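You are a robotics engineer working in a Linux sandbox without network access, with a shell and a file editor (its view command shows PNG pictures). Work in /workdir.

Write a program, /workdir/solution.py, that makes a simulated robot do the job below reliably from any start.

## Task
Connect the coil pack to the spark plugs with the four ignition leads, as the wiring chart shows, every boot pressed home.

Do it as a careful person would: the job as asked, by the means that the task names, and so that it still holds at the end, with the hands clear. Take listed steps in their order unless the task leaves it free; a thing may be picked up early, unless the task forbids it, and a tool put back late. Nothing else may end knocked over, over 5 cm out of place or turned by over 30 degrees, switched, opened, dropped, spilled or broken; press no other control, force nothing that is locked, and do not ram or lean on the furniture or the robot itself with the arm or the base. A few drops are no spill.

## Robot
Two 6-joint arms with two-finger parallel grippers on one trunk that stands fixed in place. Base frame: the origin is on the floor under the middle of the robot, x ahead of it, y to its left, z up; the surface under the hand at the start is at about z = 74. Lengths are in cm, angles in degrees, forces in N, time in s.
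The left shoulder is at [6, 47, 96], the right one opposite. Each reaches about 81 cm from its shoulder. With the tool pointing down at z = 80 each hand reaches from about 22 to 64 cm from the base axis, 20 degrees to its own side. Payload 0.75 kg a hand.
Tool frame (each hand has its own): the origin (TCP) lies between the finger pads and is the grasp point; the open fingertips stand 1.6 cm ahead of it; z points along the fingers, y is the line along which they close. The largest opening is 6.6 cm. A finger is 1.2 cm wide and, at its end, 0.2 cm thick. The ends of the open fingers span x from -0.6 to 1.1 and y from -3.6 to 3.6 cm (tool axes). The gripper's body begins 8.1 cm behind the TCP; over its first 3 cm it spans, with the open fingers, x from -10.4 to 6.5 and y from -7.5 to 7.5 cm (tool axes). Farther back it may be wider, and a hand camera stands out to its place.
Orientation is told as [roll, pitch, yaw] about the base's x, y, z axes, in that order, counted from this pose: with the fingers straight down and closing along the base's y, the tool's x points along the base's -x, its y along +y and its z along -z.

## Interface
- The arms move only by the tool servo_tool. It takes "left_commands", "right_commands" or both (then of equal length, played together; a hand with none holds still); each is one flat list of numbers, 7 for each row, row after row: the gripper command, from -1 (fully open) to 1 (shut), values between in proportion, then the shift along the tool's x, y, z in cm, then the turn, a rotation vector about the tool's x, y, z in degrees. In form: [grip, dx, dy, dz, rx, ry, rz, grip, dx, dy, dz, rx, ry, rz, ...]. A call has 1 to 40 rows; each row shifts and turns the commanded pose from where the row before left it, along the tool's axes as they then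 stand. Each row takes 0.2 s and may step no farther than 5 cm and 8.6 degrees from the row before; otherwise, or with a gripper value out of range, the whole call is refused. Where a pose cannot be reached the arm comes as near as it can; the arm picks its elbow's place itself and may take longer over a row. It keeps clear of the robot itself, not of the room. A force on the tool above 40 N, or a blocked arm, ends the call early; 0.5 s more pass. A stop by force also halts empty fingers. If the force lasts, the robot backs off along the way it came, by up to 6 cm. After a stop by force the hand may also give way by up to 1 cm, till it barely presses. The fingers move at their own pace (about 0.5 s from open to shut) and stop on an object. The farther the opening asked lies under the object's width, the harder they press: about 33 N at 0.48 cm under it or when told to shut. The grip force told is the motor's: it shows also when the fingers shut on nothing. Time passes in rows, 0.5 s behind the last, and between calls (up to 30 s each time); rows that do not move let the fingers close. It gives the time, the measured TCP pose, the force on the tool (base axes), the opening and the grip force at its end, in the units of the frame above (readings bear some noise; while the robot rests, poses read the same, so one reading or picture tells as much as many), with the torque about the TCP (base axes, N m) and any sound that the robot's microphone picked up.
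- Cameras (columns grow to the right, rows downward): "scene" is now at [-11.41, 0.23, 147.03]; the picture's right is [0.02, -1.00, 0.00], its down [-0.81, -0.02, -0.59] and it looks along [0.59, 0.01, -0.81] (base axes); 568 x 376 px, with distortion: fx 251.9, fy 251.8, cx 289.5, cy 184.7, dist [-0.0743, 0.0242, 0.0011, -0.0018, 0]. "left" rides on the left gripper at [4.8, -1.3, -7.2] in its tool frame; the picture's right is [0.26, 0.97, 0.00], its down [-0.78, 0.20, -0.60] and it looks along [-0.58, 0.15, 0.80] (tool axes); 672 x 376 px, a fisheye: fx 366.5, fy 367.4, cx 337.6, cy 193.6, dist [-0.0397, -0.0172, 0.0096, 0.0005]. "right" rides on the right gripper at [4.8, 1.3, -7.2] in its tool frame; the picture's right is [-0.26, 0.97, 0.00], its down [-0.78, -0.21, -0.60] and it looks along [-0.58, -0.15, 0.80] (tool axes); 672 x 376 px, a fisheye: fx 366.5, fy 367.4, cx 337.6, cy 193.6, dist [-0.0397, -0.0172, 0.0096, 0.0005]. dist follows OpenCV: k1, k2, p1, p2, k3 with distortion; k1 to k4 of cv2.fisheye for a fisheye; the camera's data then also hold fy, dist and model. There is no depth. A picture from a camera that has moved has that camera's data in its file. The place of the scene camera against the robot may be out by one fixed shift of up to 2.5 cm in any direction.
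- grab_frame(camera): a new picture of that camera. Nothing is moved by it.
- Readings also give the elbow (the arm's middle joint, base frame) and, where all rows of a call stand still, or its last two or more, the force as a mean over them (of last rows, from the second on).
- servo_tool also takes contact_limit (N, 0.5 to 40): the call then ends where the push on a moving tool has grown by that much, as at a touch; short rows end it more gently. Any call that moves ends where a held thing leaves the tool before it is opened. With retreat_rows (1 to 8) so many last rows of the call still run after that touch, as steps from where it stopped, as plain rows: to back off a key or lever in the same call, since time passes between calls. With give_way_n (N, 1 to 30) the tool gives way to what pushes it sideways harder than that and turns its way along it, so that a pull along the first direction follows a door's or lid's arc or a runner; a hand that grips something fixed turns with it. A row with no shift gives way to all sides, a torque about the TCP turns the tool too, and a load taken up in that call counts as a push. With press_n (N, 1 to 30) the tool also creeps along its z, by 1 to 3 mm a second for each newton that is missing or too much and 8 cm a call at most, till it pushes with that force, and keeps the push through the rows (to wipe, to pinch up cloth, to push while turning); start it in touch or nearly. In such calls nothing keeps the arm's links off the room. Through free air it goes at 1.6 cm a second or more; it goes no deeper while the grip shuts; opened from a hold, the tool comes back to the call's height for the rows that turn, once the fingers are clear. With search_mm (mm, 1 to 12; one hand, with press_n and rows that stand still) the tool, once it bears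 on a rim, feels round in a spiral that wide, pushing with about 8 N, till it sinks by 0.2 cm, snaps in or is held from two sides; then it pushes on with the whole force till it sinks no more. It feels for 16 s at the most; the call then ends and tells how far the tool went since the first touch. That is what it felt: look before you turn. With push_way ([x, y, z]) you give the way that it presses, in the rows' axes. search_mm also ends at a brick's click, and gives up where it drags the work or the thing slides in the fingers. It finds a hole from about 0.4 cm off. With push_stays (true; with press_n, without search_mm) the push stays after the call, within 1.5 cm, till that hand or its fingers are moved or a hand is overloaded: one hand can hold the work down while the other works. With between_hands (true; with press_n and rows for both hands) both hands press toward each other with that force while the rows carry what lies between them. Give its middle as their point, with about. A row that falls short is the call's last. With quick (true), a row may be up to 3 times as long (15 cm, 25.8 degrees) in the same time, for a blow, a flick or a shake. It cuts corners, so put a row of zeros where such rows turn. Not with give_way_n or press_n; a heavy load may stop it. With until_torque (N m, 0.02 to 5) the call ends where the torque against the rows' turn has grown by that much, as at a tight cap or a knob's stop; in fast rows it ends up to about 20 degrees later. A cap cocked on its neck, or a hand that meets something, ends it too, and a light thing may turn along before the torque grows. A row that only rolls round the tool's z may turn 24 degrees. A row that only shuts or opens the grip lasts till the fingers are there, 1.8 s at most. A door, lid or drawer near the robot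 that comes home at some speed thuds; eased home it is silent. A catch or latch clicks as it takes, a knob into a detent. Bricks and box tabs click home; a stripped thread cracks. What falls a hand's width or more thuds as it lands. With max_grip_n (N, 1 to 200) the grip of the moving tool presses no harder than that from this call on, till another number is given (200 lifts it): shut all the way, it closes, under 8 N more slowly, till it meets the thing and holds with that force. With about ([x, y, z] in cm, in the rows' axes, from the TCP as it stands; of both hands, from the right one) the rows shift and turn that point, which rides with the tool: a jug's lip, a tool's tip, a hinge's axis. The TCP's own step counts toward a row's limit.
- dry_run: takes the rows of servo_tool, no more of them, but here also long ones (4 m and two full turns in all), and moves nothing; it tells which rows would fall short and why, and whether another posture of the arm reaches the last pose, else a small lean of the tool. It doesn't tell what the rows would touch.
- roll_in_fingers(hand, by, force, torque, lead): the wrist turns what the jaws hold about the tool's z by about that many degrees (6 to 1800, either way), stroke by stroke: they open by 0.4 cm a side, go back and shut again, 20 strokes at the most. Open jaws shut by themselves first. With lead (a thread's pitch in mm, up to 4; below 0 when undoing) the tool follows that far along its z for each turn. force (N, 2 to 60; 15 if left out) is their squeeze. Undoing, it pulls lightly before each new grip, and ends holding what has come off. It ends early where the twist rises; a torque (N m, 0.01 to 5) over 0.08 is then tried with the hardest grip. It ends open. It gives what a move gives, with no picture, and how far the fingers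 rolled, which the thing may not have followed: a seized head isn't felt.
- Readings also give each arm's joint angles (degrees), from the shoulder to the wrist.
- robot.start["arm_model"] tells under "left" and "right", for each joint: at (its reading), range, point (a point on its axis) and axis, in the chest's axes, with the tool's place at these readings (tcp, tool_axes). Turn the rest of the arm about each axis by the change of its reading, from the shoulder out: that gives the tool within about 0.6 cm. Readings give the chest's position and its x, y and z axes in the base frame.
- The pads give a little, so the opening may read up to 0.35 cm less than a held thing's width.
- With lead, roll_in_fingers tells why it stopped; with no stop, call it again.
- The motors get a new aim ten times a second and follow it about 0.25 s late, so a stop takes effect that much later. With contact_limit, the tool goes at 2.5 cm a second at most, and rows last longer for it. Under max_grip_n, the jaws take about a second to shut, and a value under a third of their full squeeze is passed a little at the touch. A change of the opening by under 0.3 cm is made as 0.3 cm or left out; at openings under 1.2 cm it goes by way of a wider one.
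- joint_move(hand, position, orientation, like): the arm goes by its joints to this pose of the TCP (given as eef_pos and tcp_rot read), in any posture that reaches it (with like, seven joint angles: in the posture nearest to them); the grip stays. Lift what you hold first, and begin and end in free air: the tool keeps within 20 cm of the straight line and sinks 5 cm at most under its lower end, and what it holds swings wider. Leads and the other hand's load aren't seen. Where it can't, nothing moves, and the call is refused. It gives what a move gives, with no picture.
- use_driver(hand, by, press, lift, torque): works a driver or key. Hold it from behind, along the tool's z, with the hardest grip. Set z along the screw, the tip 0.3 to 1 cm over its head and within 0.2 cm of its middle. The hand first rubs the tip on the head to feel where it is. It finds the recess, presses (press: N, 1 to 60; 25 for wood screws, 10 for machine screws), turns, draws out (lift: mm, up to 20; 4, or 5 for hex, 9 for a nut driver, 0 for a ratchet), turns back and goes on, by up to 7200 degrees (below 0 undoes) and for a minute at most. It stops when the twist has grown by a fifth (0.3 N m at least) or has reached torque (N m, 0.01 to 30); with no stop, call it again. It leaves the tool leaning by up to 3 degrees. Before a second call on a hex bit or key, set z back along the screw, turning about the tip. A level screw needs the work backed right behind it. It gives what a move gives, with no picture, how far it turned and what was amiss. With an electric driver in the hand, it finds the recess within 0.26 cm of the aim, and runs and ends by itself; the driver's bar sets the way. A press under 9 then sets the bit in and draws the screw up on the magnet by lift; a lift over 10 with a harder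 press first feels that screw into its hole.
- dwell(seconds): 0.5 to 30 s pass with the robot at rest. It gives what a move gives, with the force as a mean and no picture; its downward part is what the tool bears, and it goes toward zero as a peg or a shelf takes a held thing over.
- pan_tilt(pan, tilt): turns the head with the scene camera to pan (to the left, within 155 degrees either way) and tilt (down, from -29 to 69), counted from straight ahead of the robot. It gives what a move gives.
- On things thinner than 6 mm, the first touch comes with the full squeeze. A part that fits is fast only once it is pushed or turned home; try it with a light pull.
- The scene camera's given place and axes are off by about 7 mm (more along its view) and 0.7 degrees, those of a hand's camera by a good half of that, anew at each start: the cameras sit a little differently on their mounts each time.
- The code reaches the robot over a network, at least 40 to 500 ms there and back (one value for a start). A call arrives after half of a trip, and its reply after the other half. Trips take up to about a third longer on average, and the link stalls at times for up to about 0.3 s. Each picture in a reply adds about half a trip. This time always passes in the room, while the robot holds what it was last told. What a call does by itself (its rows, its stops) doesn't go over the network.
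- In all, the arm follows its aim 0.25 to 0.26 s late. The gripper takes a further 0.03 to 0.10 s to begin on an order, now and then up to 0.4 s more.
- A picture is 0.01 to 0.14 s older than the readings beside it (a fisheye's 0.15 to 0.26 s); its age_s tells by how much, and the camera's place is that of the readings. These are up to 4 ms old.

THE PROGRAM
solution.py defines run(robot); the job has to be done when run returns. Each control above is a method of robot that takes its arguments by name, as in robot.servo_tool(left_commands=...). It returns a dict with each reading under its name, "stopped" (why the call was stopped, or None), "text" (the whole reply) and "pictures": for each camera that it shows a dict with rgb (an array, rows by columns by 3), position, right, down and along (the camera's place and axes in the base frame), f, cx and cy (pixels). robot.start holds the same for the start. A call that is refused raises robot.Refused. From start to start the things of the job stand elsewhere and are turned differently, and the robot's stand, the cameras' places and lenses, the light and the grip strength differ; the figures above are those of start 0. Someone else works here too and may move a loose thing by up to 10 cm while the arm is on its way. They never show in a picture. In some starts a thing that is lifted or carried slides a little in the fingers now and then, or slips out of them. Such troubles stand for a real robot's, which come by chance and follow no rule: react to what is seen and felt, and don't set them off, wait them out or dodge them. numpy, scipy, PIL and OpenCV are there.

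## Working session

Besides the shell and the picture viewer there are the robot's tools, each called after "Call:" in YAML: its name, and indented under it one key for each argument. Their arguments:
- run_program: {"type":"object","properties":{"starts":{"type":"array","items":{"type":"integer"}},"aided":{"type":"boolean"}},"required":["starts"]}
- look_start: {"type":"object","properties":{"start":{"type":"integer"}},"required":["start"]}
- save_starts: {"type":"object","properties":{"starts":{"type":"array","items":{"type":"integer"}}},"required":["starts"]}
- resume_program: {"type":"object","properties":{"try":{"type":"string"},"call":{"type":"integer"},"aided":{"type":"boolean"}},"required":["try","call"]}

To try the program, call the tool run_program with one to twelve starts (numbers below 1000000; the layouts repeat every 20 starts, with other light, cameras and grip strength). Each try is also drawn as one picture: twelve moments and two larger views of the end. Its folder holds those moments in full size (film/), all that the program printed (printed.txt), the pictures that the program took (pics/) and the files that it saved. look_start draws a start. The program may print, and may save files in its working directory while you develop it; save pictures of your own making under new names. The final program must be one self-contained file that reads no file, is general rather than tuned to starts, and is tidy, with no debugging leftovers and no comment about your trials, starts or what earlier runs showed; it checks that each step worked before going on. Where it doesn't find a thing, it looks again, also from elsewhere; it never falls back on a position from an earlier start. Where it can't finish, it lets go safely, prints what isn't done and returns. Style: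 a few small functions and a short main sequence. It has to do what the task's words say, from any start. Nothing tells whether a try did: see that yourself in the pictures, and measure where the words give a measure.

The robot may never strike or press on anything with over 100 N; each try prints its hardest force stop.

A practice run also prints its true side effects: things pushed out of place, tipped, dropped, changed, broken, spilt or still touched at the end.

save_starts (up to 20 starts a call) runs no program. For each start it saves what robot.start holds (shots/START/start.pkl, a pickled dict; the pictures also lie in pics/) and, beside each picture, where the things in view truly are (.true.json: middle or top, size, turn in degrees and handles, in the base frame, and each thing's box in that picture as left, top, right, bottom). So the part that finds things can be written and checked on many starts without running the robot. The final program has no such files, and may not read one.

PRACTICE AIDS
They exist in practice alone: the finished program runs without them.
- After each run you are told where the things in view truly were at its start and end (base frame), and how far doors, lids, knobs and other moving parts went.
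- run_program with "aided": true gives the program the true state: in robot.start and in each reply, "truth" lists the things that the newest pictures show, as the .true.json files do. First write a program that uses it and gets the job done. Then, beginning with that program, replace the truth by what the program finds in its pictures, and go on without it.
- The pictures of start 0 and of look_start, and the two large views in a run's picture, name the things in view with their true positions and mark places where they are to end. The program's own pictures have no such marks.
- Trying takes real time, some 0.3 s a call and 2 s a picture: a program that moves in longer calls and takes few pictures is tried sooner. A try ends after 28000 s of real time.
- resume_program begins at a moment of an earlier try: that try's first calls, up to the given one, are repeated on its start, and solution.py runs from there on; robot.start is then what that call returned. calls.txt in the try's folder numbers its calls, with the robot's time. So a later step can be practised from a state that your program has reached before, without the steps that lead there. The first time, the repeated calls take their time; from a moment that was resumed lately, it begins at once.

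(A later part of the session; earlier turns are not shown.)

```bash
cd /workdir; wc -l src/*.py dev/*.py; cat src/30_arm.py
```

```text
   198 src/10_geometry.py
   198 src/20_engine.py
   228 src/25_leads.py
   197 src/30_arm.py
   261 src/40_room.py
   213 src/50_hand.py
   239 src/60_job.py
    12 src/90_main.py
    60 dev/aid.py
   116 dev/base0.py
    10 dev/ed.py
    33 dev/exp1.py
    16 dev/exp10.py
     8 dev/exp11.py
    11 dev/exp12.py
    16 dev/exp2.py
    21 dev/exp3.py
    60 dev/exp4.py
    17 dev/exp5.py
    15 dev/exp6.py
    13 dev/exp7.py
    13 dev/exp8.py
    19 dev/exp9.py
    17 dev/fake.py
     6 dev/full.py
    41 dev/hooks.py
    71 dev/load.py
    25 dev/press.py
    70 dev/spy.py
  2204 total


# ---------------------------------------------------------------- the arms

FLANGE = np.array([[0.0, 0.0, 1.0], [0.0, 1.0, 0.0], [-1.0, 0.0, 0.0]])
MID_POSTURE = np.array([55.0, 25.0, 80.0, 0.0, 70.0, 20.0])
ERROR_DOUBT = np.r_[1.2, 1.0, 1.2, 3.0, 2.0, 3.0, [0.3] * 6, [0.4] * 3, [0.35] * 3]
SAG = np.array([0.0, -0.6, -0.2, 0.0, 0.0, 0.0])  # the lead that a joint needs against gravity
FRICTION = np.array([0.25, 0.55, 0.45, 0.25, 0.2, 0.3])  # and against its friction
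WIDEST = 6.6
HAND_BOXES = np.array([[[-2.3, -7.7, -10], [2.3, 7.7, -7.5]], [[2.3, -2.5, -9.5], [6.5, 2.5, -7.2]],
                       [[-10.4, -3, -13.5], [0, 3, -10]], [[-3.5, -3.5, -22], [3.5, 3.5, -10]]])
HAND_POINTS = np.vstack([grid(*map(np.linspace, low, high, np.int_((high - low) / 3.2) + 2)) for low, high in HAND_BOXES])
FINGER = np.array([[1.6, -0.5, 1.1, 0.25], [0, -0.9, 1.5, 0.9], [-1.5, -1.4, 1.9, 1.6], [-3, -2, 2.4, 2.3],
                   [-5.3, -2.7, 3.1, 2.8]])  # sections: z, from x, to x, thickness


def finger_sections(z):
    return [np.interp(-z, -FINGER[:, 0], FINGER[:, k]) for k in (1, 2, 3)]


def finger_points(opening):
    """Points along the edges of both fingers, in the tool frame."""
    z = np.array([1.6, 0.8, 0, -1, -2, -3.2, -4.5, -6])
    x0, x1, thick = finger_sections(z)
    return np.vstack([np.column_stack([x, side * (opening / 2 + out * thick), z])
                      for side in (-1, 1) for x in (x0, x1) for out in (0, 1)])


def finger_boxes(opening, slices):
    """Both fingers as stacks of boxes in the tool frame."""
    z = 1.6 - 9.1 * np.linspace(0, 1, slices + 1) ** 1.5
    x0, x1, thick = finger_sections((z[1:] + z[:-1]) / 2)
    inner = np.full(slices, opening / 2)
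    return np.vstack([np.transpose([[x0, y0, z[1:]], [x1, y1, z[:-1]]], (2, 0, 1))
                      for y0, y1 in ((inner, inner + thick), (-inner - thick, -inner))])


def hand_boxes(opening):
    """The hand as boxes in the tool frame, with the gap between its fingers filled."""
    one, other = np.split(finger_boxes(opening, 5), 2)
    return np.vstack([HAND_BOXES, np.stack([other[:, 0], one[:, 1]], 1)])


class Arm:
    """One arm. Its poses and joint angles q are the true ones: readings corrected by the calibration."""

    def __init__(self, robot, side):
        model = robot.start["arm_model"][side]
        points = np.array(model["point"])
        upper = points[3] - points[1]
        self.robot, self.side, self.sign = robot, side, 1 if side == "left" else -1
        self.mirror = np.array([-self.sign, 1, 1, -self.sign, 1, -self.sign])
        self.shoulder = points[1] + robot.start["chest position"]
        self.lengths = norm(upper), norm(points[5] - points[3]), norm(model["tcp"] - points[5])
        self.bend = np.degrees(np.arctan2(norm(upper[:2]), upper[2])) * np.sign(upper[0]) - model["at"][1]
        self.limits = np.delete(model["range"], 2, 0) + np.array([7, -7])
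        self.errors = np.zeros(18)  # joint offsets, joint slopes, the camera's turn and shift on its mount
        self.reading, self.opening, self.heard = robot.start, WIDEST, ""
        self.aim = self.read_pose()
        self.field = View(robot.start["pictures"][side])  # the camera's field of view, in the tool frame
        self.field.T = self.mount = inv(self.aim) @ self.field.T
        self.field.block(np.eye(4), finger_boxes(WIDEST - 0.3, 20))
        self.trail = None  # the postures since the thing in the fingers was picked up

    def chain(self, q):
        """The elbow, the wrist and the tool's pose."""
        a = np.moveaxis(q * self.mirror, -1, 0)
        base = spin(2, a[0])
        elbow = self.shoulder + (base @ spin(1, a[1] + self.bend - 90))[..., 0] * self.lengths[0]
        fore = base @ spin(1, a[1] + a[2] - 90)
        wrist = elbow + fore[..., 0] * self.lengths[1]
        hand = fore @ spin(0, a[3]) @ spin(1, a[4]) @ spin(0, a[5])
        return elbow, wrist, pose(hand @ FLANGE, wrist + hand[..., 0] * self.lengths[2])

    def tool(self, q):
        return self.chain(q)[2]

    def solve(self, T):
        """The joint angles for a pose, with the elbow up and the wrist bent forward; a stretched arm if too far."""
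        upper, fore, hand = self.lengths
        x, y, z = np.moveaxis(apply(T, [0, 0, -hand]) - self.shoulder, -1, 0)
        fold = np.arccos(np.clip((x * x + y * y + z * z - upper ** 2 - fore ** 2) / (2 * upper * fore), -1, 1))
        lean = np.arctan2(np.hypot(x, y), z) - np.arctan2(fore * np.sin(fold), upper + fore * np.cos(fold))
        swing, lean, fold = np.degrees([np.arctan2(y, x), lean, fold])
        M = transposed(spin(2, swing) @ spin(1, lean + fold - 90)) @ T[..., :3, :3] @ FLANGE.T
        M = np.moveaxis(M, (-2, -1), (0, 1))
        wrist = np.arctan2(M[1, 0], -M[2, 0]), np.arccos(np.clip(M[0, 0], -1, 1)), np.arctan2(M[0, 1], M[0, 2])
        return np.stack([swing, lean - self.bend, fold + self.bend, *np.degrees(wrist)], -1) * self.mirror

    def ease(self, q):
        """How many degrees the joints are from their limits and from a stretched elbow or wrist."""
        inside = np.minimum(q - self.limits[:, 0], self.limits[:, 1] - q).min(-1)
        return np.minimum.reduce([inside, q[..., 2] - 27, q[..., 4] - 12, 150 - q[..., 2]])

    def slip(self, q, errors=None):
        """What the true joint angles have beyond their readings."""
        errors = self.errors if errors is None else errors
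        return errors[:6] + errors[6:12] * np.radians(q - MID_POSTURE)

    def camera(self, q_read, errors=None):
        errors = self.errors if errors is None else errors
        return self.tool(q_read + self.slip(q_read, errors)) @ self.mount @ nudge(errors[12:])

    def read(self, name):
        return self.reading[f"{self.side}_{name}"]

    def read_pose(self):
        R = Rotation.from_euler("xyz", self.read("tcp_rot"), degrees=True).as_matrix()
        return pose(R @ TOOL_DOWN, self.read("eef_pos"))

    @property
    def q(self):
        q = self.solve(self.read_pose())
        return q + self.slip(q)

    @property
    def T(self):
        return self.tool(self.q)

    def relax(self):
        """Sets the commanded pose to where the arm is, which ends any push."""
        self.aim = self.read_pose()
        angles = Rotation.from_matrix(self.aim[:3, :3] @ TOOL_DOWN).as_euler("xyz", degrees=True)
        with suppress(self.robot.Refused):
            self.reading = self.robot.joint_move(hand=self.side, position=self.aim[:3, 3].tolist(),
                                                 orientation=angles.tolist(), like=self.read("joint angles"))

    def send(self, poses, **options):
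        """Plays commanded poses, one a row."""
        rows = []
        for B in poses:
            d = gap(self.aim, B)
            n = int(max(1, np.ceil(norm(d[:3]) / 8.4), np.ceil(norm(d[3:]) / 4.8)))
            start = self.aim
            for k in range(1, n + 1):
                step = gap(self.aim, start @ nudge(d * k / n))
                rows.append([1 - 2 * self.opening / WIDEST, *step[3:], *step[:3]])
                self.aim = start @ nudge(d * k / n)
        for i in range(0, len(rows), 40):
            commands = {self.side + "_commands": np.ravel(rows[i:i + 40]).tolist()}
            self.reading = self.robot.servo_tool(**commands, **options)
            self.heard = str(self.reading.get("heard"))
            stopped = self.reading["stopped"] or "out of reach" in self.reading["text"] and "out of reach"
            if stopped:
                self.relax()
                raise Trouble(f"the {self.side} arm was stopped ({stopped})")

    def follow(self, path, **options):
        """Runs through true joint angles, leading each joint by what it trails."""
        if self.trail:
            self.trail += list(path)
        lead = SAG + FRICTION * np.tanh(np.diff([self.q, *path], axis=0) / 0.15)
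        self.send(self.tool(path - self.slip(path - self.slip(path)) + lead), **options)

    def line(self, T, step=2.0, **options):
        self.follow(self.solve(between(self.T, T, step)), **options)

    def retrace(self):
        """Goes back the way it came since it picked something up."""
        trail, self.trail = np.array(self.trail), None
        self.follow(trail[np.abs(trail - self.q).max(1).argmin()::-1])

    def fingers(self, opening):
        self.opening = opening
        self.send([self.aim] * 2)

    def correct(self, point, goal, R, fine=0.03):
        """One command that takes a point of the tool frame to the goal, with a lead against the joints' friction."""
        q, read, ordered = self.q, self.solve(self.read_pose()), self.solve(self.aim)
        need = self.solve(pose(R, goal - R @ point)) - q
        need[3:] *= np.abs(need[3:]) > 0.4
        need[:3] = 0
        here = apply(self.tool(q + need), point)
        J = (apply(self.tool(q + need + np.eye(6)[:3]), point) - here).T
        need[:3] = np.linalg.solve(J, goal - here)
        least = SAG + 0.6 * FRICTION * np.sign(need)
        lead = np.where(need > 0, np.maximum(ordered - read, least), np.minimum(ordered - read, least))
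        moves = np.abs(need) * np.r_[norm(J, axis=0), 1, 1, 1] > fine
        self.send([self.tool(np.where(moves, read + need + lead, ordered))])

    def settle(self, point, goal, R, within, tries=8):
        """Works a point of the tool frame onto the goal. Returns how far off it stays."""
        for _ in range(tries):
            if norm(goal - apply(self.T, point)) < within:
                break
            self.correct(point, goal, R, within / 2)
        return norm(goal - apply(self.T, point))

    def press(self, force, wiggle):
        """Pushes straight down while circling sideways, which frees what would jam. Tells whether something snapped."""
        circles = wiggle * spin(2, np.arange(0, 720, 45))[..., 0]
        poses = shifted(self.aim, np.vstack([np.zeros((4, 3)), circles, np.zeros((2, 3))]))
        with suppress(Trouble):
            self.send(poses, press_n=force, push_way=(-UP @ self.aim[:3, :3]).tolist(), give_way_n=1)
        self.aim = self.read_pose()
        return "snap" in self.heard
```

```bash
cd /workdir; cat src/50_hand.py
```

```text
# ---------------------------------------------------------------- taking, carrying and plugging in a boot

def pinched(kind, tilt, depth):
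    """A boot in the tool frame, held that deep with the fingers tilted toward its tip."""
    way = spin(1, -tilt)[:, 0]
    return Boot(kind, np.array([0.35, 0, depth]) + kind.grip * way, way)


def placements(held, tip, way, step=5):
    """All the tool poses that give the held boot this tip and way."""
    def frame(axis):
        across = np.linalg.svd(axis[None])[2][1]
        return np.column_stack([axis, across, np.cross(axis, across)])

    R = frame(way) @ spin(0, np.arange(0, 360, step)) @ frame(held.way).T
    return pose(R, tip - R @ held.tip)


def backed(T, by):
    return T @ pose(np.eye(3), [0, 0, -by])


def lead_in(T):
    """The pose from which a hand comes in to hover at the pose T."""
    return shifted(T, 1.5 * UP - 6 * unit(T[..., :3, 2] * [1, 1, 0]))


def awkwardness(cell, arm, stages):
    """A cost for each of the candidates that pass through these stages (poses, opening); infinite if one cannot."""
    postures = [arm.solve(T) for T, _ in stages]
    ease = np.min([arm.ease(q) for q in postures], 0)
    cost, able = np.full(len(ease), np.inf), ease > 0
    if not able.any():
        return cost
    clear = np.min([cell.clearances(arm, q[able], opening) for q, (_, opening) in zip(postures, stages)], 0)
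    faults = short(clear, [0.05, 1.6, 1.0]) ** 2 @ [30, 2, 3] + short(ease[able], 13) ** 2 / 30
    for mishap in cell.mishaps:
        off = inv(mishap) @ stages[0][0][able]
        faults += 4 * (norm(off[:, :3, 3], axis=-1) < 9) * np.exp(-(norm(turn_of(off[:, :3, :3]), axis=-1) / 18) ** 2)
    cost[able] = np.where((clear > [-0.15, 0.5, -1]).all(-1), faults + 30 * short(clear[:, 2], 0.1), np.inf)
    return cost


def berth(cell, arm, held, hole, hanging=None):
    """The best tool pose with the held boot home in the hole, and its cost. What hangs beside it must find a footing."""
    T = placements(held, hole - held.kind.depth * UP, -UP)
    shut, loose = 2 * held.kind.radius, 2 * held.kind.radius + 0.9
    hover = shifted(T, (held.kind.depth + 2.5) * UP)
    cost = awkwardness(cell, arm, [(T, loose), (backed(T, 6), loose), (hover, shut), (lead_in(hover), shut)])
    cost += 0.5 * (1 - T[:, :3, 2] @ arm.T[:3, 2])
    if hanging is not None:
        foot = apply(inv(cell.engine) @ T, hanging)[:, :2]
        from_wells = np.min([norm(foot - well[:2], axis=-1) for well in WELLS.values()], 0)
        crowded = short(cell.from_leads(apply(T, hanging) + 4 * UP, 7), 5.5)
        cost += np.minimum((short([4, 12.5], np.abs(foot)) ** 2).sum(-1) + short(from_wells, 3) ** 2 + crowded ** 2, 10)
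    return T[cost.argmin()], cost.min()


def approach(T, boot):
    """The way from a grasp back to where the hand comes from."""
    z = T[..., :3, 2]
    return unit(0.6 * UP - unit(z - boot.way * dot(z, boot.way)))


@dataclass(eq=False)
class Grasp:
    arm: Arm
    boot: Boot
    T: np.ndarray
    held: Boot
    cost: float


def plan_grasp(cell, arm, boot, hole, extra):
    """The grasp of a boot that best suits both its place and the hole."""
    kind, best = boot.kind, Grasp(arm, boot, None, None, np.inf)
    for tilt, depth in itertools.product(kind.tilts, (0.7, 1.2)):
        held = pinched(kind, tilt, depth)
        T = placements(held, boot.tip, boot.way)
        back = approach(T, boot)
        cell.mind(aimed_at=boot)
        cost = awkwardness(cell, arm, [(shifted(T, k * back), 2 * kind.radius + 1.4) for k in (0, 1.5, 3.5, 6)])
        cost += extra + 0.02 * abs(tilt - kind.tilts[0]) + 3 * (depth - 0.7) + 3 * T[:, 2, 1] ** 2
        if cost.min() < best.cost:
            T = T[cost.argmin()]
            cell.mind(carried=boot)
            total = cost.min() + berth(cell, arm, held, hole)[1]
            best = min(best, Grasp(arm, boot, T, held, total), key=lambda grasp: grasp.cost)
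    cell.mind()
    return best


def look_again(cell, arm, boot):
    """The boot as the hand finds it from close by, or None if it is not where it was."""
    view = cell.look(arm, anchor=False)
    ray = unit(boot.middle - view.eye)

    def prior(tips, ways):
        return -0.3 * ((tips - boot.kind.grip * ways - boot.middle) @ ray) ** 2 - 8 * ((ways - boot.way) @ ray) ** 2

    found = fit_boot([view, view], boot, 0.35, 5, prior)
    return found if found.score > 0.4 and norm(found.middle - boot.middle) < 1.2 else None


def take(cell, grasp):
    """Closes the fingers on the boot."""
    arm, boot, kind = grasp.arm, grasp.boot, grasp.boot.kind
    back = approach(grasp.T, boot)
    arm.opening = 2 * kind.radius + 1.4
    cell.rest(cell.other(arm))
    cell.travel(arm, arm.solve(shifted(grasp.T, 6 * back)))
    found = look_again(cell, arm, boot)
    if found is None:
        raise Trouble(f"the {kind.name} boot is no longer where it was")
    shift = found.middle - boot.middle
    T = shifted(grasp.T, shift - UP * min(shift[2], 0) * (abs(boot.way[2]) < 0.5))
    arm.line(shifted(T, 2.5 * back), step=1.5)
    arm.settle(np.zeros(3), T[:3, 3] + 2.2 * back, T[:3, :3], 0.4)
    arm.line(shifted(T, 0.5 * back), step=0.8)
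    arm.settle(np.zeros(3), T[:3, 3], T[:3, :3], 0.13)
    arm.fingers(0)
    check_grip(arm, kind)
    arm.trail = [arm.q]


def check_grip(arm, kind):
    if not 1.05 * kind.radius < arm.read("width") < 2 * kind.radius + 0.3:
        raise Trouble(f"the {arm.side} hand does not hold the {kind.name} boot properly")


def let_go(cell, arm, opening):
    """Opens the fingers and draws the hand back."""
    arm.relax()
    arm.fingers(opening)
    arm.trail = None
    T = arm.T
    ways = unit(-T[:3, 2] + np.outer([0.15, 0.6, 2], UP))
    paths = [arm.solve(shifted(T, np.outer(np.arange(1, 8, 1.3), way))) for way in ways]
    merits = [min(arm.ease(q).min(), -2) + min(cell.clearances(arm, q[2:], opening)[:, :2].min(), 0.5) for q in paths]
    arm.follow(paths[np.argmax(merits)], contact_limit=24)


def carry(cell, arm, held, hole, load, hanging=None, strain=None):
    """Brings the held boot upright over the hole, fingers first."""
    T, cost = berth(cell, arm, held, hole, hanging)
    if np.isinf(cost):
        raise Trouble(f"the {arm.side} hand has no room to plug in the {held.kind.name} boot")
    T = shifted(T, (held.kind.depth + 2.5) * UP)
    cell.travel(arm, arm.solve(lead_in(T)), load=load, strain=strain)
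    arm.line(T, step=1.2)
    check_grip(arm, held.kind)


def measure(cell, arm, held, hole):
    """The boot's pose in the fingers, as seen by this hand and from two sides by the other."""
    guess, y = held.moved(arm.T), arm.T[:3, 1]
    guess.squash = np.eye(3) - np.outer(y, y) * short(arm.read("width") / (2 * held.kind.radius - 0.15), 1)
    targets = np.vstack([guess.at(np.linspace(0, held.kind.depth + 0.3, 4)), hole + 0.5 * UP])
    views = cell.watch([cell.other(arm)], targets, 2, 21, 12, [cell.look(arm)])
    found = max((fit_boot(views, guess, *doubt) for doubt in ((0.15, 3), (0.5, 12))), key=lambda boot: boot.score)
    return found.moved(inv(arm.T))


def lean(arm, held):
    """The rotation vector that stands the held boot on its tip."""
    return np.degrees(np.cross(arm.T[:3, :3] @ held.way, -UP))


def enter(arm, held, hole):
    """Lowers the tip into the hole in small steps. Tells whether it went in."""
    R, stalls = turn(lean(arm, held)) @ arm.T[:3, :3], 0
    arm.settle(held.tip, hole + 0.35 * UP, R, 0.08)
    for _ in range(14):
        off = apply(arm.T, held.tip) - hole
        step = 0.45 if off[2] < -0.4 else 0.22 if norm(off[:2]) < 0.1 or off[2] < -0.2 else 0
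        arm.correct(held.tip, hole + (off[2] - step) * UP, R)
        depth = -(apply(arm.T, held.tip) - hole)[2]
        stalls = stalls + 1 if step and depth + off[2] < 0.06 and depth > -0.2 else 0
        if stalls == 2 or depth > min(0.55 * held.kind.depth, 1.6):
            break
    arm.press(7, 0.2)
    return (hole - apply(arm.T, held.tip))[2] > 0.45


def press_home(arm, held, hole):
    """Presses harder and harder till the boot snaps in."""
    if held.kind is BLACK:
        arm.trail = None  # it stands in its well by itself, so there is no need to take it back
    snapped = any(arm.press(force, 0.4) for force in (13, 17, 21, 25, 28, 30, 30))
    if not snapped and (hole - apply(arm.T, held.tip))[2] < held.kind.depth - 0.1:
        raise Trouble(f"the {held.kind.name} boot does not snap in")
    arm.press(13, 0.1)


def plug_in(cell, arm, held, hole):
    """Lines up the held boot, which hovers over the hole, and presses it home."""
    for _ in range(5):
        found = measure(cell, arm, held, hole)
        if found.score < 0.3:
            continue
        surprise, held = norm(found.tip - held.tip) + 8 * norm(found.way - held.way), found
        R = turn(lean(arm, held)) @ arm.T[:3, :3]
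        arm.line(pose(R, hole + 1.3 * UP - R @ held.tip), step=0.8)
        check_grip(arm, held.kind)
        if surprise > 1.1:
            continue
        if enter(arm, held, hole):
            return press_home(arm, held, hole)
        arm.relax()
        arm.line(shifted(arm.T, 2 * UP), step=0.8)
    raise Trouble(f"the {held.kind.name} boot does not go into its hole")
```

```bash
cd /workdir; cat src/60_job.py src/90_main.py; cat dev/hooks.py dev/full.py dev/spy.py
```

```text
# ---------------------------------------------------------------- the job

ORDER = "2314"  # the hands come from the sides, so the inner wells go first


def follow_cable(cell, arms, views, black, greys):
    """Traces a lead, and adds views of the place where the trace loses the cable."""
    for _ in range(2):
        lead = trace(views, black, greys)
        unsure = lead.cable[evidence(views, lead.cable, CABLE_RADIUS, "blue") < 0.1]
        if len(unsure) < 7:
            return lead
        targets = np.vstack([unsure[:7], unsure[3] + 4 * directions(8)])
        views[:] = cell.watch(arms, targets, 2, 24, 15, views)
    return trace(views, black, greys)


def survey(cell, arm, spots):
    """Finds the loose leads around these spots."""
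    box = np.maximum(spots.min(0) - 10, [0, -99, TABLE]), spots.max(0) + [10, 10, 12]
    targets = np.vstack([spots, spots + 8 * unit(spots - spots.mean(0)) * [1, 1, 0]])
    views = cell.watch([arm], targets, 4, 28, 35)
    blacks = find_boots(views, BLACK, blue_cloud(views, *box))
    ends = [[black.tip, black.middle, trace(views, black, []).cable[-1]] for black in blacks]
    views = cell.watch([arm], np.vstack(ends or [targets]), 2, 22, 35, views)
    cloud = blue_cloud(views, *box)
    greys, blacks = find_boots(views, GREY, cloud, 0.4), find_boots(views, BLACK, cloud, 0.55)
    blacks = [black for black in blacks if all(norm(black.middle - cell.hole(well)) > 3 for well in cell.fitted)]
    cell.loose[arm] = [follow_cable(cell, [arm], views, black, greys) for black in blacks]
    cell.mind()
    return cell.loose[arm]


def loose_leads(cell, arm):
    """A hand and the leads that it finds: this hand's beside or on the engine, or else the other's."""
    spots = spot_cables(View(cell.robot.grab_frame(camera="scene")["pictures"]["scene"]))
    aside = apply(inv(cell.engine), spots)[:, 1] * arm.sign
    on_top = apply(cell.engine, grid((-18, -10, -2, 6), (-14, -5, 5, 14), [8]))
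    for hand, places in ((arm, spots[aside > 16]), (arm, on_top), (cell.other(arm), spots[aside < -16])):
        cell.rest(cell.other(hand))
        if len(places) > 4 and survey(cell, hand, places):
            return hand, cell.loose[hand]
    raise Trouble("no loose lead is in sight")


def pinned(lead, others):
    """Whether another lead lies across this one."""
    for other in others:
        apart = other.course()[:, None] - lead.course()
        if other is not lead and ((norm(apart[..., :2], axis=-1) < 0.3) & (apart[..., 2] > -0.1)).any():
            return True
    return False


def best_grasp(cell, arms, boots, hole):
    """The best grasp of any of the boots, which come with an extra cost each."""
    options = [plan_grasp(cell, arm, boot, hole, extra) for arm in arms for boot, extra in boots]
    options = [grasp for grasp in options if np.isfinite(grasp.cost)]
    if not options:
        raise Trouble("no boot can be taken")
    return min(options, key=lambda grasp: grasp.cost)


def fit_black(cell, well):
    """Fetches a loose lead and plugs its black boot into the well."""
    hole = cell.hole(well)
    arm, leads = loose_leads(cell, cell.arms[int(WELLS[well][1] < 0)])
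    grasp = best_grasp(cell, [arm], [(lead.black, 50 * pinned(lead, leads)) for lead in leads], hole)
    lead = next(lead for lead in leads if lead.black is grasp.boot)
    take(cell, grasp)
    leads.remove(lead)
    cell.mind()
    load = lead.moved(inv(grasp.T))
    lifts = [shifted(arm.T, 15 * UP + k * unit((arm.shoulder - arm.T[:3, 3]) * [1, 1, 0])) for k in (0, 4, 8)]
    arm.line(max(lifts, key=lambda T: min(arm.ease(arm.solve(T)), 2)), step=1.5)
    check_grip(arm, BLACK)
    carry(cell, arm, grasp.held, hole, load.points()[::2], load.grey.tip if load.grey else load.cable[-1])
    lead = cell.fitted[well] = load.moved(arm.T)
    cell.mind(aimed_at=lead.black)
    plug_in(cell, arm, grasp.held, hole)
    cell.home.add(well)
    let_go(cell, arm, 2 * BLACK.radius + 0.9)


def arch(black, grey):
    """The likely course of a cable between two upright boots."""
    t = np.linspace(0, 1, CABLE_LENGTH)[:, None]
    a, b = black.at(BLACK.length), grey.at(GREY.length)
    return a + (b - a) * t * t * (3 - 2 * t) + UP * 2 * t * (1 - t) * np.sqrt(max(31 ** 2 - norm(b - a) ** 2, 0))


def fit_grey(cell, lead, tower):
    """Takes the grey boot of a lead that sits in its well and plugs it into the tower."""
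    hole = cell.hole(tower)
    grasp = best_grasp(cell, cell.arms, [(lead.grey, 0)], hole)
    arm, load = grasp.arm, np.vstack([grasp.held.points()[::2], grasp.held.at(np.arange(6.0, 10))])

    def strain(T):
        """The boot keeps within its cable's reach, and low, so that it cannot come down on other cables."""
        tip = apply(T, grasp.held.tip)
        return short(25, norm(tip - lead.black.middle, axis=-1)) ** 2 + short(hole[2] + 8, tip[..., 2]) ** 2

    take(cell, grasp)
    cell.mind(carried=lead.grey)
    arm.line(shifted(arm.T, 2.5 * UP), step=0.8)
    carry(cell, arm, grasp.held, hole, load, strain=strain)
    lead.grey = grasp.held.moved(arm.T)
    lead.cable = arch(lead.black, lead.grey)
    cell.mind(aimed_at=lead.grey)
    plug_in(cell, arm, grasp.held, hole)
    cell.home.add(tower)
    let_go(cell, arm, 2 * GREY.radius + 0.9)


def press_again(cell, boot, name):
    """Presses home a boot that stands in its hole."""
    grasp = best_grasp(cell, cell.arms, [(boot, 0)], cell.hole(name))
    take(cell, grasp)
    press_home(grasp.arm, grasp.held, cell.hole(name))
    cell.home.add(name)
    let_go(cell, grasp.arm, 2 * boot.kind.radius + 0.9)


def in_hole(views, kind, hole):
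    """The pose of a boot standing in this hole that best fits the views."""
    def prior(tips, _):
        return -2 * (norm((tips - hole)[:, :2], axis=-1) ** 2 + short(tips[:, 2] - hole[2], -kind.depth - 0.2) ** 2)

    guesses = [Boot(kind, hole - share * kind.depth * UP, -UP) for share in (1, 0.6, 0.3)]
    return max((fit_boot(views, guess, 0.2, 3, prior) for guess in guesses), key=lambda boot: boot.score)


def check_hole(cell, views, kind, name):
    """The boot that stands in this hole, if any, and notes whether it is home. In doubt it looks from nearer."""
    hole = cell.hole(name)
    boot = in_hole(views, kind, hole)
    if boot.score < 0.33 or boot.tip[2] > hole[2] - kind.depth + 0.25:
        boot = in_hole(cell.watch(cell.arms, hole + np.outer([1, 2, 3], UP), 3, 19, 15), kind, hole)
    missing = boot.tip[2] - hole[2] + kind.depth
    present = boot.score > 0.25 and missing < kind.depth
    if present and missing < (0.4 if name in cell.home else 0.2):
        cell.home.add(name)
    else:
        cell.home.discard(name)
    return boot if present else None


def loose_end(cell, views, lead):
    """The grey boot in which the lead's cable ends, from a closer look."""
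    way = unit(lead.cable[-1] - lead.cable[-3])
    targets = lead.cable[-1] + np.outer(np.arange(-1, 5), way)
    views = views + cell.watch(cell.arms, targets, 2, 19, 15)
    guesses = [Boot(GREY, lead.cable[-1] + (GREY.length + on) * way, way) for on in (-1, 0, 1)]
    grey = max((fit_boot(views, guess, 0.4, 8) for guess in guesses), key=lambda boot: boot.score)
    return grey if grey.score > 0.3 else None


def inspect(cell):
    """Looks over the leads on the engine: how they run, and which of their boots are home."""
    if not cell.fitted:
        return
    cell.mind()
    targets = np.vstack([lead.course()[30::20 if cell.wiring[well] in cell.home else 8] for well, lead in cell.fitted.items()])
    views = cell.watch(cell.arms, targets[cell.from_things(targets) > 0], 5, 28, 15)
    for well, lead in list(cell.fitted.items()):
        black, tower = check_hole(cell, views, BLACK, well), cell.wiring[well]
        if black is None:
            del cell.fitted[well]
            cell.home.discard(tower)
            continue
        expected = lead.grey and norm(lead.grey.tip - cell.hole(tower)) < 4
        grey = check_hole(cell, views, GREY, tower) if expected else None
        lead = cell.fitted[well] = follow_cable(cell, cell.arms, views, black, [grey] if grey else [])
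        cell.mind()
        lead.grey = grey or loose_end(cell, views, lead)
    cell.mind()
    for arm in cell.arms:
        cell.rest(arm)


def advance(cell, well, tower):
    """Takes the next step toward a lead from this well to this tower."""
    lead = cell.fitted.get(well)
    if lead is None:
        fit_black(cell, well)
    elif well not in cell.home:
        press_again(cell, lead.black, well)
    elif lead.grey is None:
        raise Trouble("the short grey boot is not in sight")
    elif norm(lead.grey.tip - cell.hole(tower) + 0.8 * UP) < 0.8:
        press_again(cell, lead.grey, tower)
    else:
        fit_grey(cell, lead, tower)


def withdraw(cell):
    """Puts back whatever the hands hold, lets go and brings them to rest."""
    for arm in sorted(cell.arms, key=lambda arm: arm.trail is not None):
        with suppress(Trouble):
            arm.relax()
            if arm.trail and arm.read("width") > 0.3:
                arm.retrace()
        with suppress(Trouble):
            if arm.opening < WIDEST:
                let_go(cell, arm, max(arm.opening, arm.read("width") + 1.5))
        for _ in range(3):
            with suppress(Trouble):
                cell.rest(arm)
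                break
            with suppress(Trouble):
                arm.line(shifted(arm.T, 3 * unit(unit(arm.shoulder - arm.T[:3, 3]) + UP)))


def attempt(cell, step, *arguments):
    """Tries a step. Tells whether it worked; if not, the hands are drawn back."""
    try:
        step(cell, *arguments)
        return True
    except Trouble as trouble:
        print("Setback:", trouble)
        cell.mishaps += [arm.T for arm in cell.arms if arm.opening < WIDEST]
        withdraw(cell)
        return False


def undone(cell):
    return [well for well in ORDER if not {well, cell.wiring[well]} <= cell.home]


def connect(cell):
    """Works at one well after the other, looking after each step. A well that gives trouble waits till later."""
    steps = dict.fromkeys(ORDER, 0)
    while undone(cell) and sum(steps.values()) < 30:
        well = min(undone(cell), key=lambda well: steps[well] // 7)
        steps[well] += 1
        attempt(cell, advance, well, cell.wiring[well])
        attempt(cell, inspect) or attempt(cell, inspect)


def run(robot):
    cell = Cell(robot)
    for step in (find_engine, calibrate_arms, find_wiring):
        if not any(attempt(cell, step) for _ in range(3)):
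            print("Not done: no lead is connected.")
            return
    connect(cell)
    withdraw(cell)
    for well in undone(cell):
        print(f"Not done: the lead from tower {cell.wiring[well]} to plug {well}.")
def bs(b): return 'None' if b is None else f"{b.kind.name[-5:]} {b.tip.round(1)} {b.way} s{b.score:.2f}"
def ls(l): return f"[{bs(l.black)} -> {bs(l.grey)} n{len(l.cable)} top{l.cable[:,2].max():.0f}]"
def hd(arm,T): z=T[:3,2];return f"head {np.degrees(np.arctan2(z[1],z[0])):.0f} pitch {-np.degrees(np.arcsin(z[2])):.0f} q{arm.solve(T).round()}"
def tr(kind,near):
    B=[b for b in truth_boots(G['robot'].truth) if b[0] in kind.name]
    if not B:return ''
    k,c,d=min(B,key=lambda b:norm(b[1]-near));return f"true {c+d*(3.5 if kind is BLACK else 2)-near} {d}"
g=globals()
def mark(cell): STATES[cell.robot.n]=state(cell);dump(cell)
class Cap(Exception): pass
def cap(cell):
    if cell.robot.time>CAP: raise Cap()
CAP=1900
def before(name,f):
    h=g[name]
    def w(*a,**k): f(*a,**k);return h(*a,**k)
    g[name]=w
def print(*a,**k):
    import builtins
    builtins.print(*a,**k)
    if 'file' not in k: note('PRINT',*a)
before('advance',lambda cell,well,tower:(note('STEP',well,tower,sorted(cell.home)),mark(cell),cap(cell)))
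wrap(g,'find_wiring',lambda r,cell:note('wiring',cell.wiring,len(VIEWS),'engine',cell.engine[:2,3],'chart',cell.chart[:2,3],turn_of(cell.chart[:3,:3])[2].round()))
wrap(g,'survey',lambda r,cell,arm,*a:([note(' survey',len(VIEWS),ls(l),pinned(l,r)) for l in r],keep('survey',leads=r,upto=len(VIEWS))))
wrap(g,'plan_grasp',lambda r,cell,arm,*a:note(' plan',arm.side,'%.1f'%r.cost,'' if r.T is None else hd(arm,r.T)+f" {r.held.way} {r.held.middle[2]:.1f}"))
wrap(g,'look_again',lambda r,cell,arm,boot:(note(' again',len(VIEWS),None if r is None else f"{r.middle-boot.middle} {r.way-boot.way} {r.score:.2f}"),keep('again',boots=[boot,r],upto=len(VIEWS))))
wrap(g,'take',lambda r,cell,grasp:note(' took',grasp.arm.T[:3,3]-grasp.T[:3,3],'w',grasp.arm.read('width'),grasp.arm.read('grasp_force')))
wrap(g,'carry',lambda r,cell,arm,held,hole,*a,**k:note(' carried',hd(arm,arm.T),apply(arm.T,held.tip)-hole,'w',arm.read('width')))
wrap(g,'measure',lambda r,cell,arm,held,hole:(note(' measured',len(VIEWS),r.tip-held.tip,r.way-held.way,'%.2f'%r.score,'at',apply(arm.T,r.tip)-hole,arm.T[:3,:3]@r.way,tr(held.kind,hole)),keep('measure',boots=[r.moved(arm.T)],hole=hole,upto=len(VIEWS))))
wrap(g,'enter',lambda r,arm,held,hole:note(' entered',r,apply(arm.T,held.tip)-hole,arm.T[:3,:3]@held.way,arm.read('contact_force'),tr(held.kind,hole)))
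wrap(g,'press_home',lambda r,arm,held,hole:note(' pressed',held.kind.name[-5:],SENT[-2]['options']['press_n'],apply(arm.T,held.tip)-hole,arm.T[:3,:3]@held.way,arm.read('contact_force'),tr(held.kind,hole)))
wrap(g,'in_hole',lambda r,views,kind,hole:note(' in_hole',kind.name[-5:],len(VIEWS),f"{r.tip-hole} {r.way} {r.score:.2f}"))
wrap(g,'inspect',lambda r,cell,*a:([note(' inspected',w,len(VIEWS),ls(l)) for w,l in cell.fitted.items() if cell.wiring[w] not in cell.home],keep('inspect',leads=list(cell.fitted.values()),upto=len(VIEWS))))
def _routed(r,cell,arm,goal,load=None,strain=None):
    if r is None: note('  route none',arm.side);return
    c=cell.clearances(arm,r,arm.opening,load).min(0);T=arm.tool(r)
    if load is not None or c[2]<0.8: note('  route',arm.side,len(r),'clear',c,'ease %.0f'%arm.ease(r).min(),'strain %.1f'%(strain(T).max() if strain else 0),'top %.0f'%T[:,2,3].max(),'roll',T[:,2,1].min().round(1),T[:,2,1].max().round(1))
wrap(Cell,'route',_routed)
_init=Cell.__init__
def _cell(self,robot): _init(self,robot);G['cell']=self
Cell.__init__=_cell
_run=run
def run(robot):
    try: _run(Spy(robot));note('END',sorted(G['cell'].home))
    except Cap: note('CAP',sorted(G['cell'].home))
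    except Exception: note('CRASH',traceback.format_exc()[-1200:])
    dump(G['cell'])


import pickle, time, traceback, os
np.set_printoptions(linewidth=220, suppress=True, precision=2)
LOG = []; SENT = []; STATES = {}; G = {}
_out = open('notes.txt', 'w')
def note(*a):
    import builtins
    r = G.get('robot')
    builtins.print('#%d t%.0f c%.0f' % (r.n, r.time, time.process_time()) if r else '', *a, file=_out, flush=True)
class Spy:
    def __init__(s, robot):
        s._r = robot; s.start = robot.start; s.Refused = robot.Refused; s.n = 0; s.truth = robot.start.get('truth'); s.time = 0; G['robot'] = s
    def __getattr__(s, name):
        f = getattr(s._r, name)
        def call(**kw):
            r = f(**kw); s.n += 1; s.truth = r.get('truth', s.truth); s.time = r.get('time', s.time)
            extra = {k: v for k, v in r.items() if not k.startswith(('left', 'right', 'chest', 'head')) and k not in ('text', 'truth', 'pictures', 'time', 'taken', 'stops so far') and not k.startswith('stopped in') and v}
            odd = [l[:150] for l in r['text'].split('\n') if 'reach' in l or 'short' in l and 'grey' not in l]
            if extra or odd: note('   call', name, {k: v for k, v in kw.items() if not isinstance(v, list)}, extra, odd or '')
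            return r
        return call
def wrap(owner, name, after):
    f = owner[name] if isinstance(owner, dict) else getattr(owner, name)
    def g(*a, **k):
        r = f(*a, **k); after(r, *a, **k); return r
    owner.__setitem__(name, g) if isinstance(owner, dict) else setattr(owner, name, g)
def plain(x):
    if isinstance(x, Boot): return dict(boot=x.kind is BLACK, tip=x.tip, way=x.way, score=x.score, squash=x.squash)
    if isinstance(x, Lead): return dict(lead=[plain(x.black), x.cable, plain(x.grey)])
    if isinstance(x, View): return x.index
    if isinstance(x, Arm): return x.side
    if isinstance(x, (list, tuple)): return [plain(y) for y in x]
    if isinstance(x, dict): return {plain(k): plain(v) for k, v in x.items()}
    return x
def unplain(x):
    if isinstance(x, dict) and 'boot' in x: return Boot(BLACK if x['boot'] else GREY, x['tip'], x['way'], x['score'], x['squash'])
    if isinstance(x, dict) and 'lead' in x: return Lead(*map(unplain, x['lead']))
    if isinstance(x, list): return [unplain(y) for y in x]
    if isinstance(x, dict): return {k: unplain(v) for k, v in x.items()}
    return x
VIEWS = []
def _looked(view, cell, arm, **k):
    view.index = len(VIEWS)
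    VIEWS.append({**view.__dict__, 'rgb': cv2.imencode('.jpg', view.rgb.astype(np.uint8), [cv2.IMWRITE_JPEG_QUALITY, 97, cv2.IMWRITE_JPEG_SAMPLING_FACTOR, cv2.IMWRITE_JPEG_SAMPLING_FACTOR_444])[1], 'depth': view.depth.astype(np.float16), 'tool': arm.T, 'side': arm.side, 'n': arm.robot.n, 'truth': arm.robot.truth})
wrap(Cell, 'look', _looked)
def _sent(r, self, poses, **options):
    SENT.append(dict(side=self.side, n=self.robot.n, rows=len(poses), before=self.solve(poses[-2]) if len(poses) > 1 else None, aim=self.solve(self.aim), read=self.solve(self.read_pose()), F=self.read('contact_force'), options=options, w=self.read('width')))
wrap(Arm, 'send', _sent)
def keep(tag, **kw): LOG.append(dict(tag=tag, n=G['robot'].n, **plain(kw)))
def state(cell): return plain(dict(engine=cell.engine, chart=cell.chart, errors=[a.errors for a in cell.arms], fitted=cell.fitted, loose=cell.loose, extra=set(cell.home), wiring=cell.wiring, mishaps=list(cell.mishaps), readings=[{k: v for k, v in a.reading.items() if k != 'pictures'} for a in cell.arms], aims=[a.aim for a in cell.arms], openings=[a.opening for a in cell.arms]))
def dump(cell):
    pickle.dump(dict(log=LOG, sent=SENT, views=VIEWS, states=STATES, start={**cell.robot.start}, **state(cell)), open('log.pkl', 'wb'))
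def truth_boots(truth):
    out = []
    for t in truth or []:
        if 'boot' in t['name']:
            a, b = np.radians([t['yaw'] + 90, t['tilt']])
            out.append(('black' if 'black' in t['name'] else 'grey', np.array(t['centre']), -np.array([np.cos(a) * np.sin(b), np.sin(a) * np.sin(b), np.cos(b)])))
    return out
def restore(robot, run, call):
    D = pickle.load(open(f'/workdir/runs/{run}/log.pkl', 'rb')); S = D['states'][call]
    now = robot.start; robot.start = D['start']; robot.n = call
    cell = Cell(robot); cell.engine, cell.chart = S['engine'], S['chart']
    cell.fitted = unplain(S['fitted']); cell.loose = {a: unplain(S['loose'][a.side]) for a in cell.arms}
    cell.home = S['extra']; cell.wiring = S['wiring']; cell.mishaps = S['mishaps']
    for a, e, aim, o in zip(cell.arms, S['errors'], S['aims'], S['openings']):
        a.errors = e; a.reading = now; a.aim = aim; a.opening = o
    cell.mind()
    return cell
```

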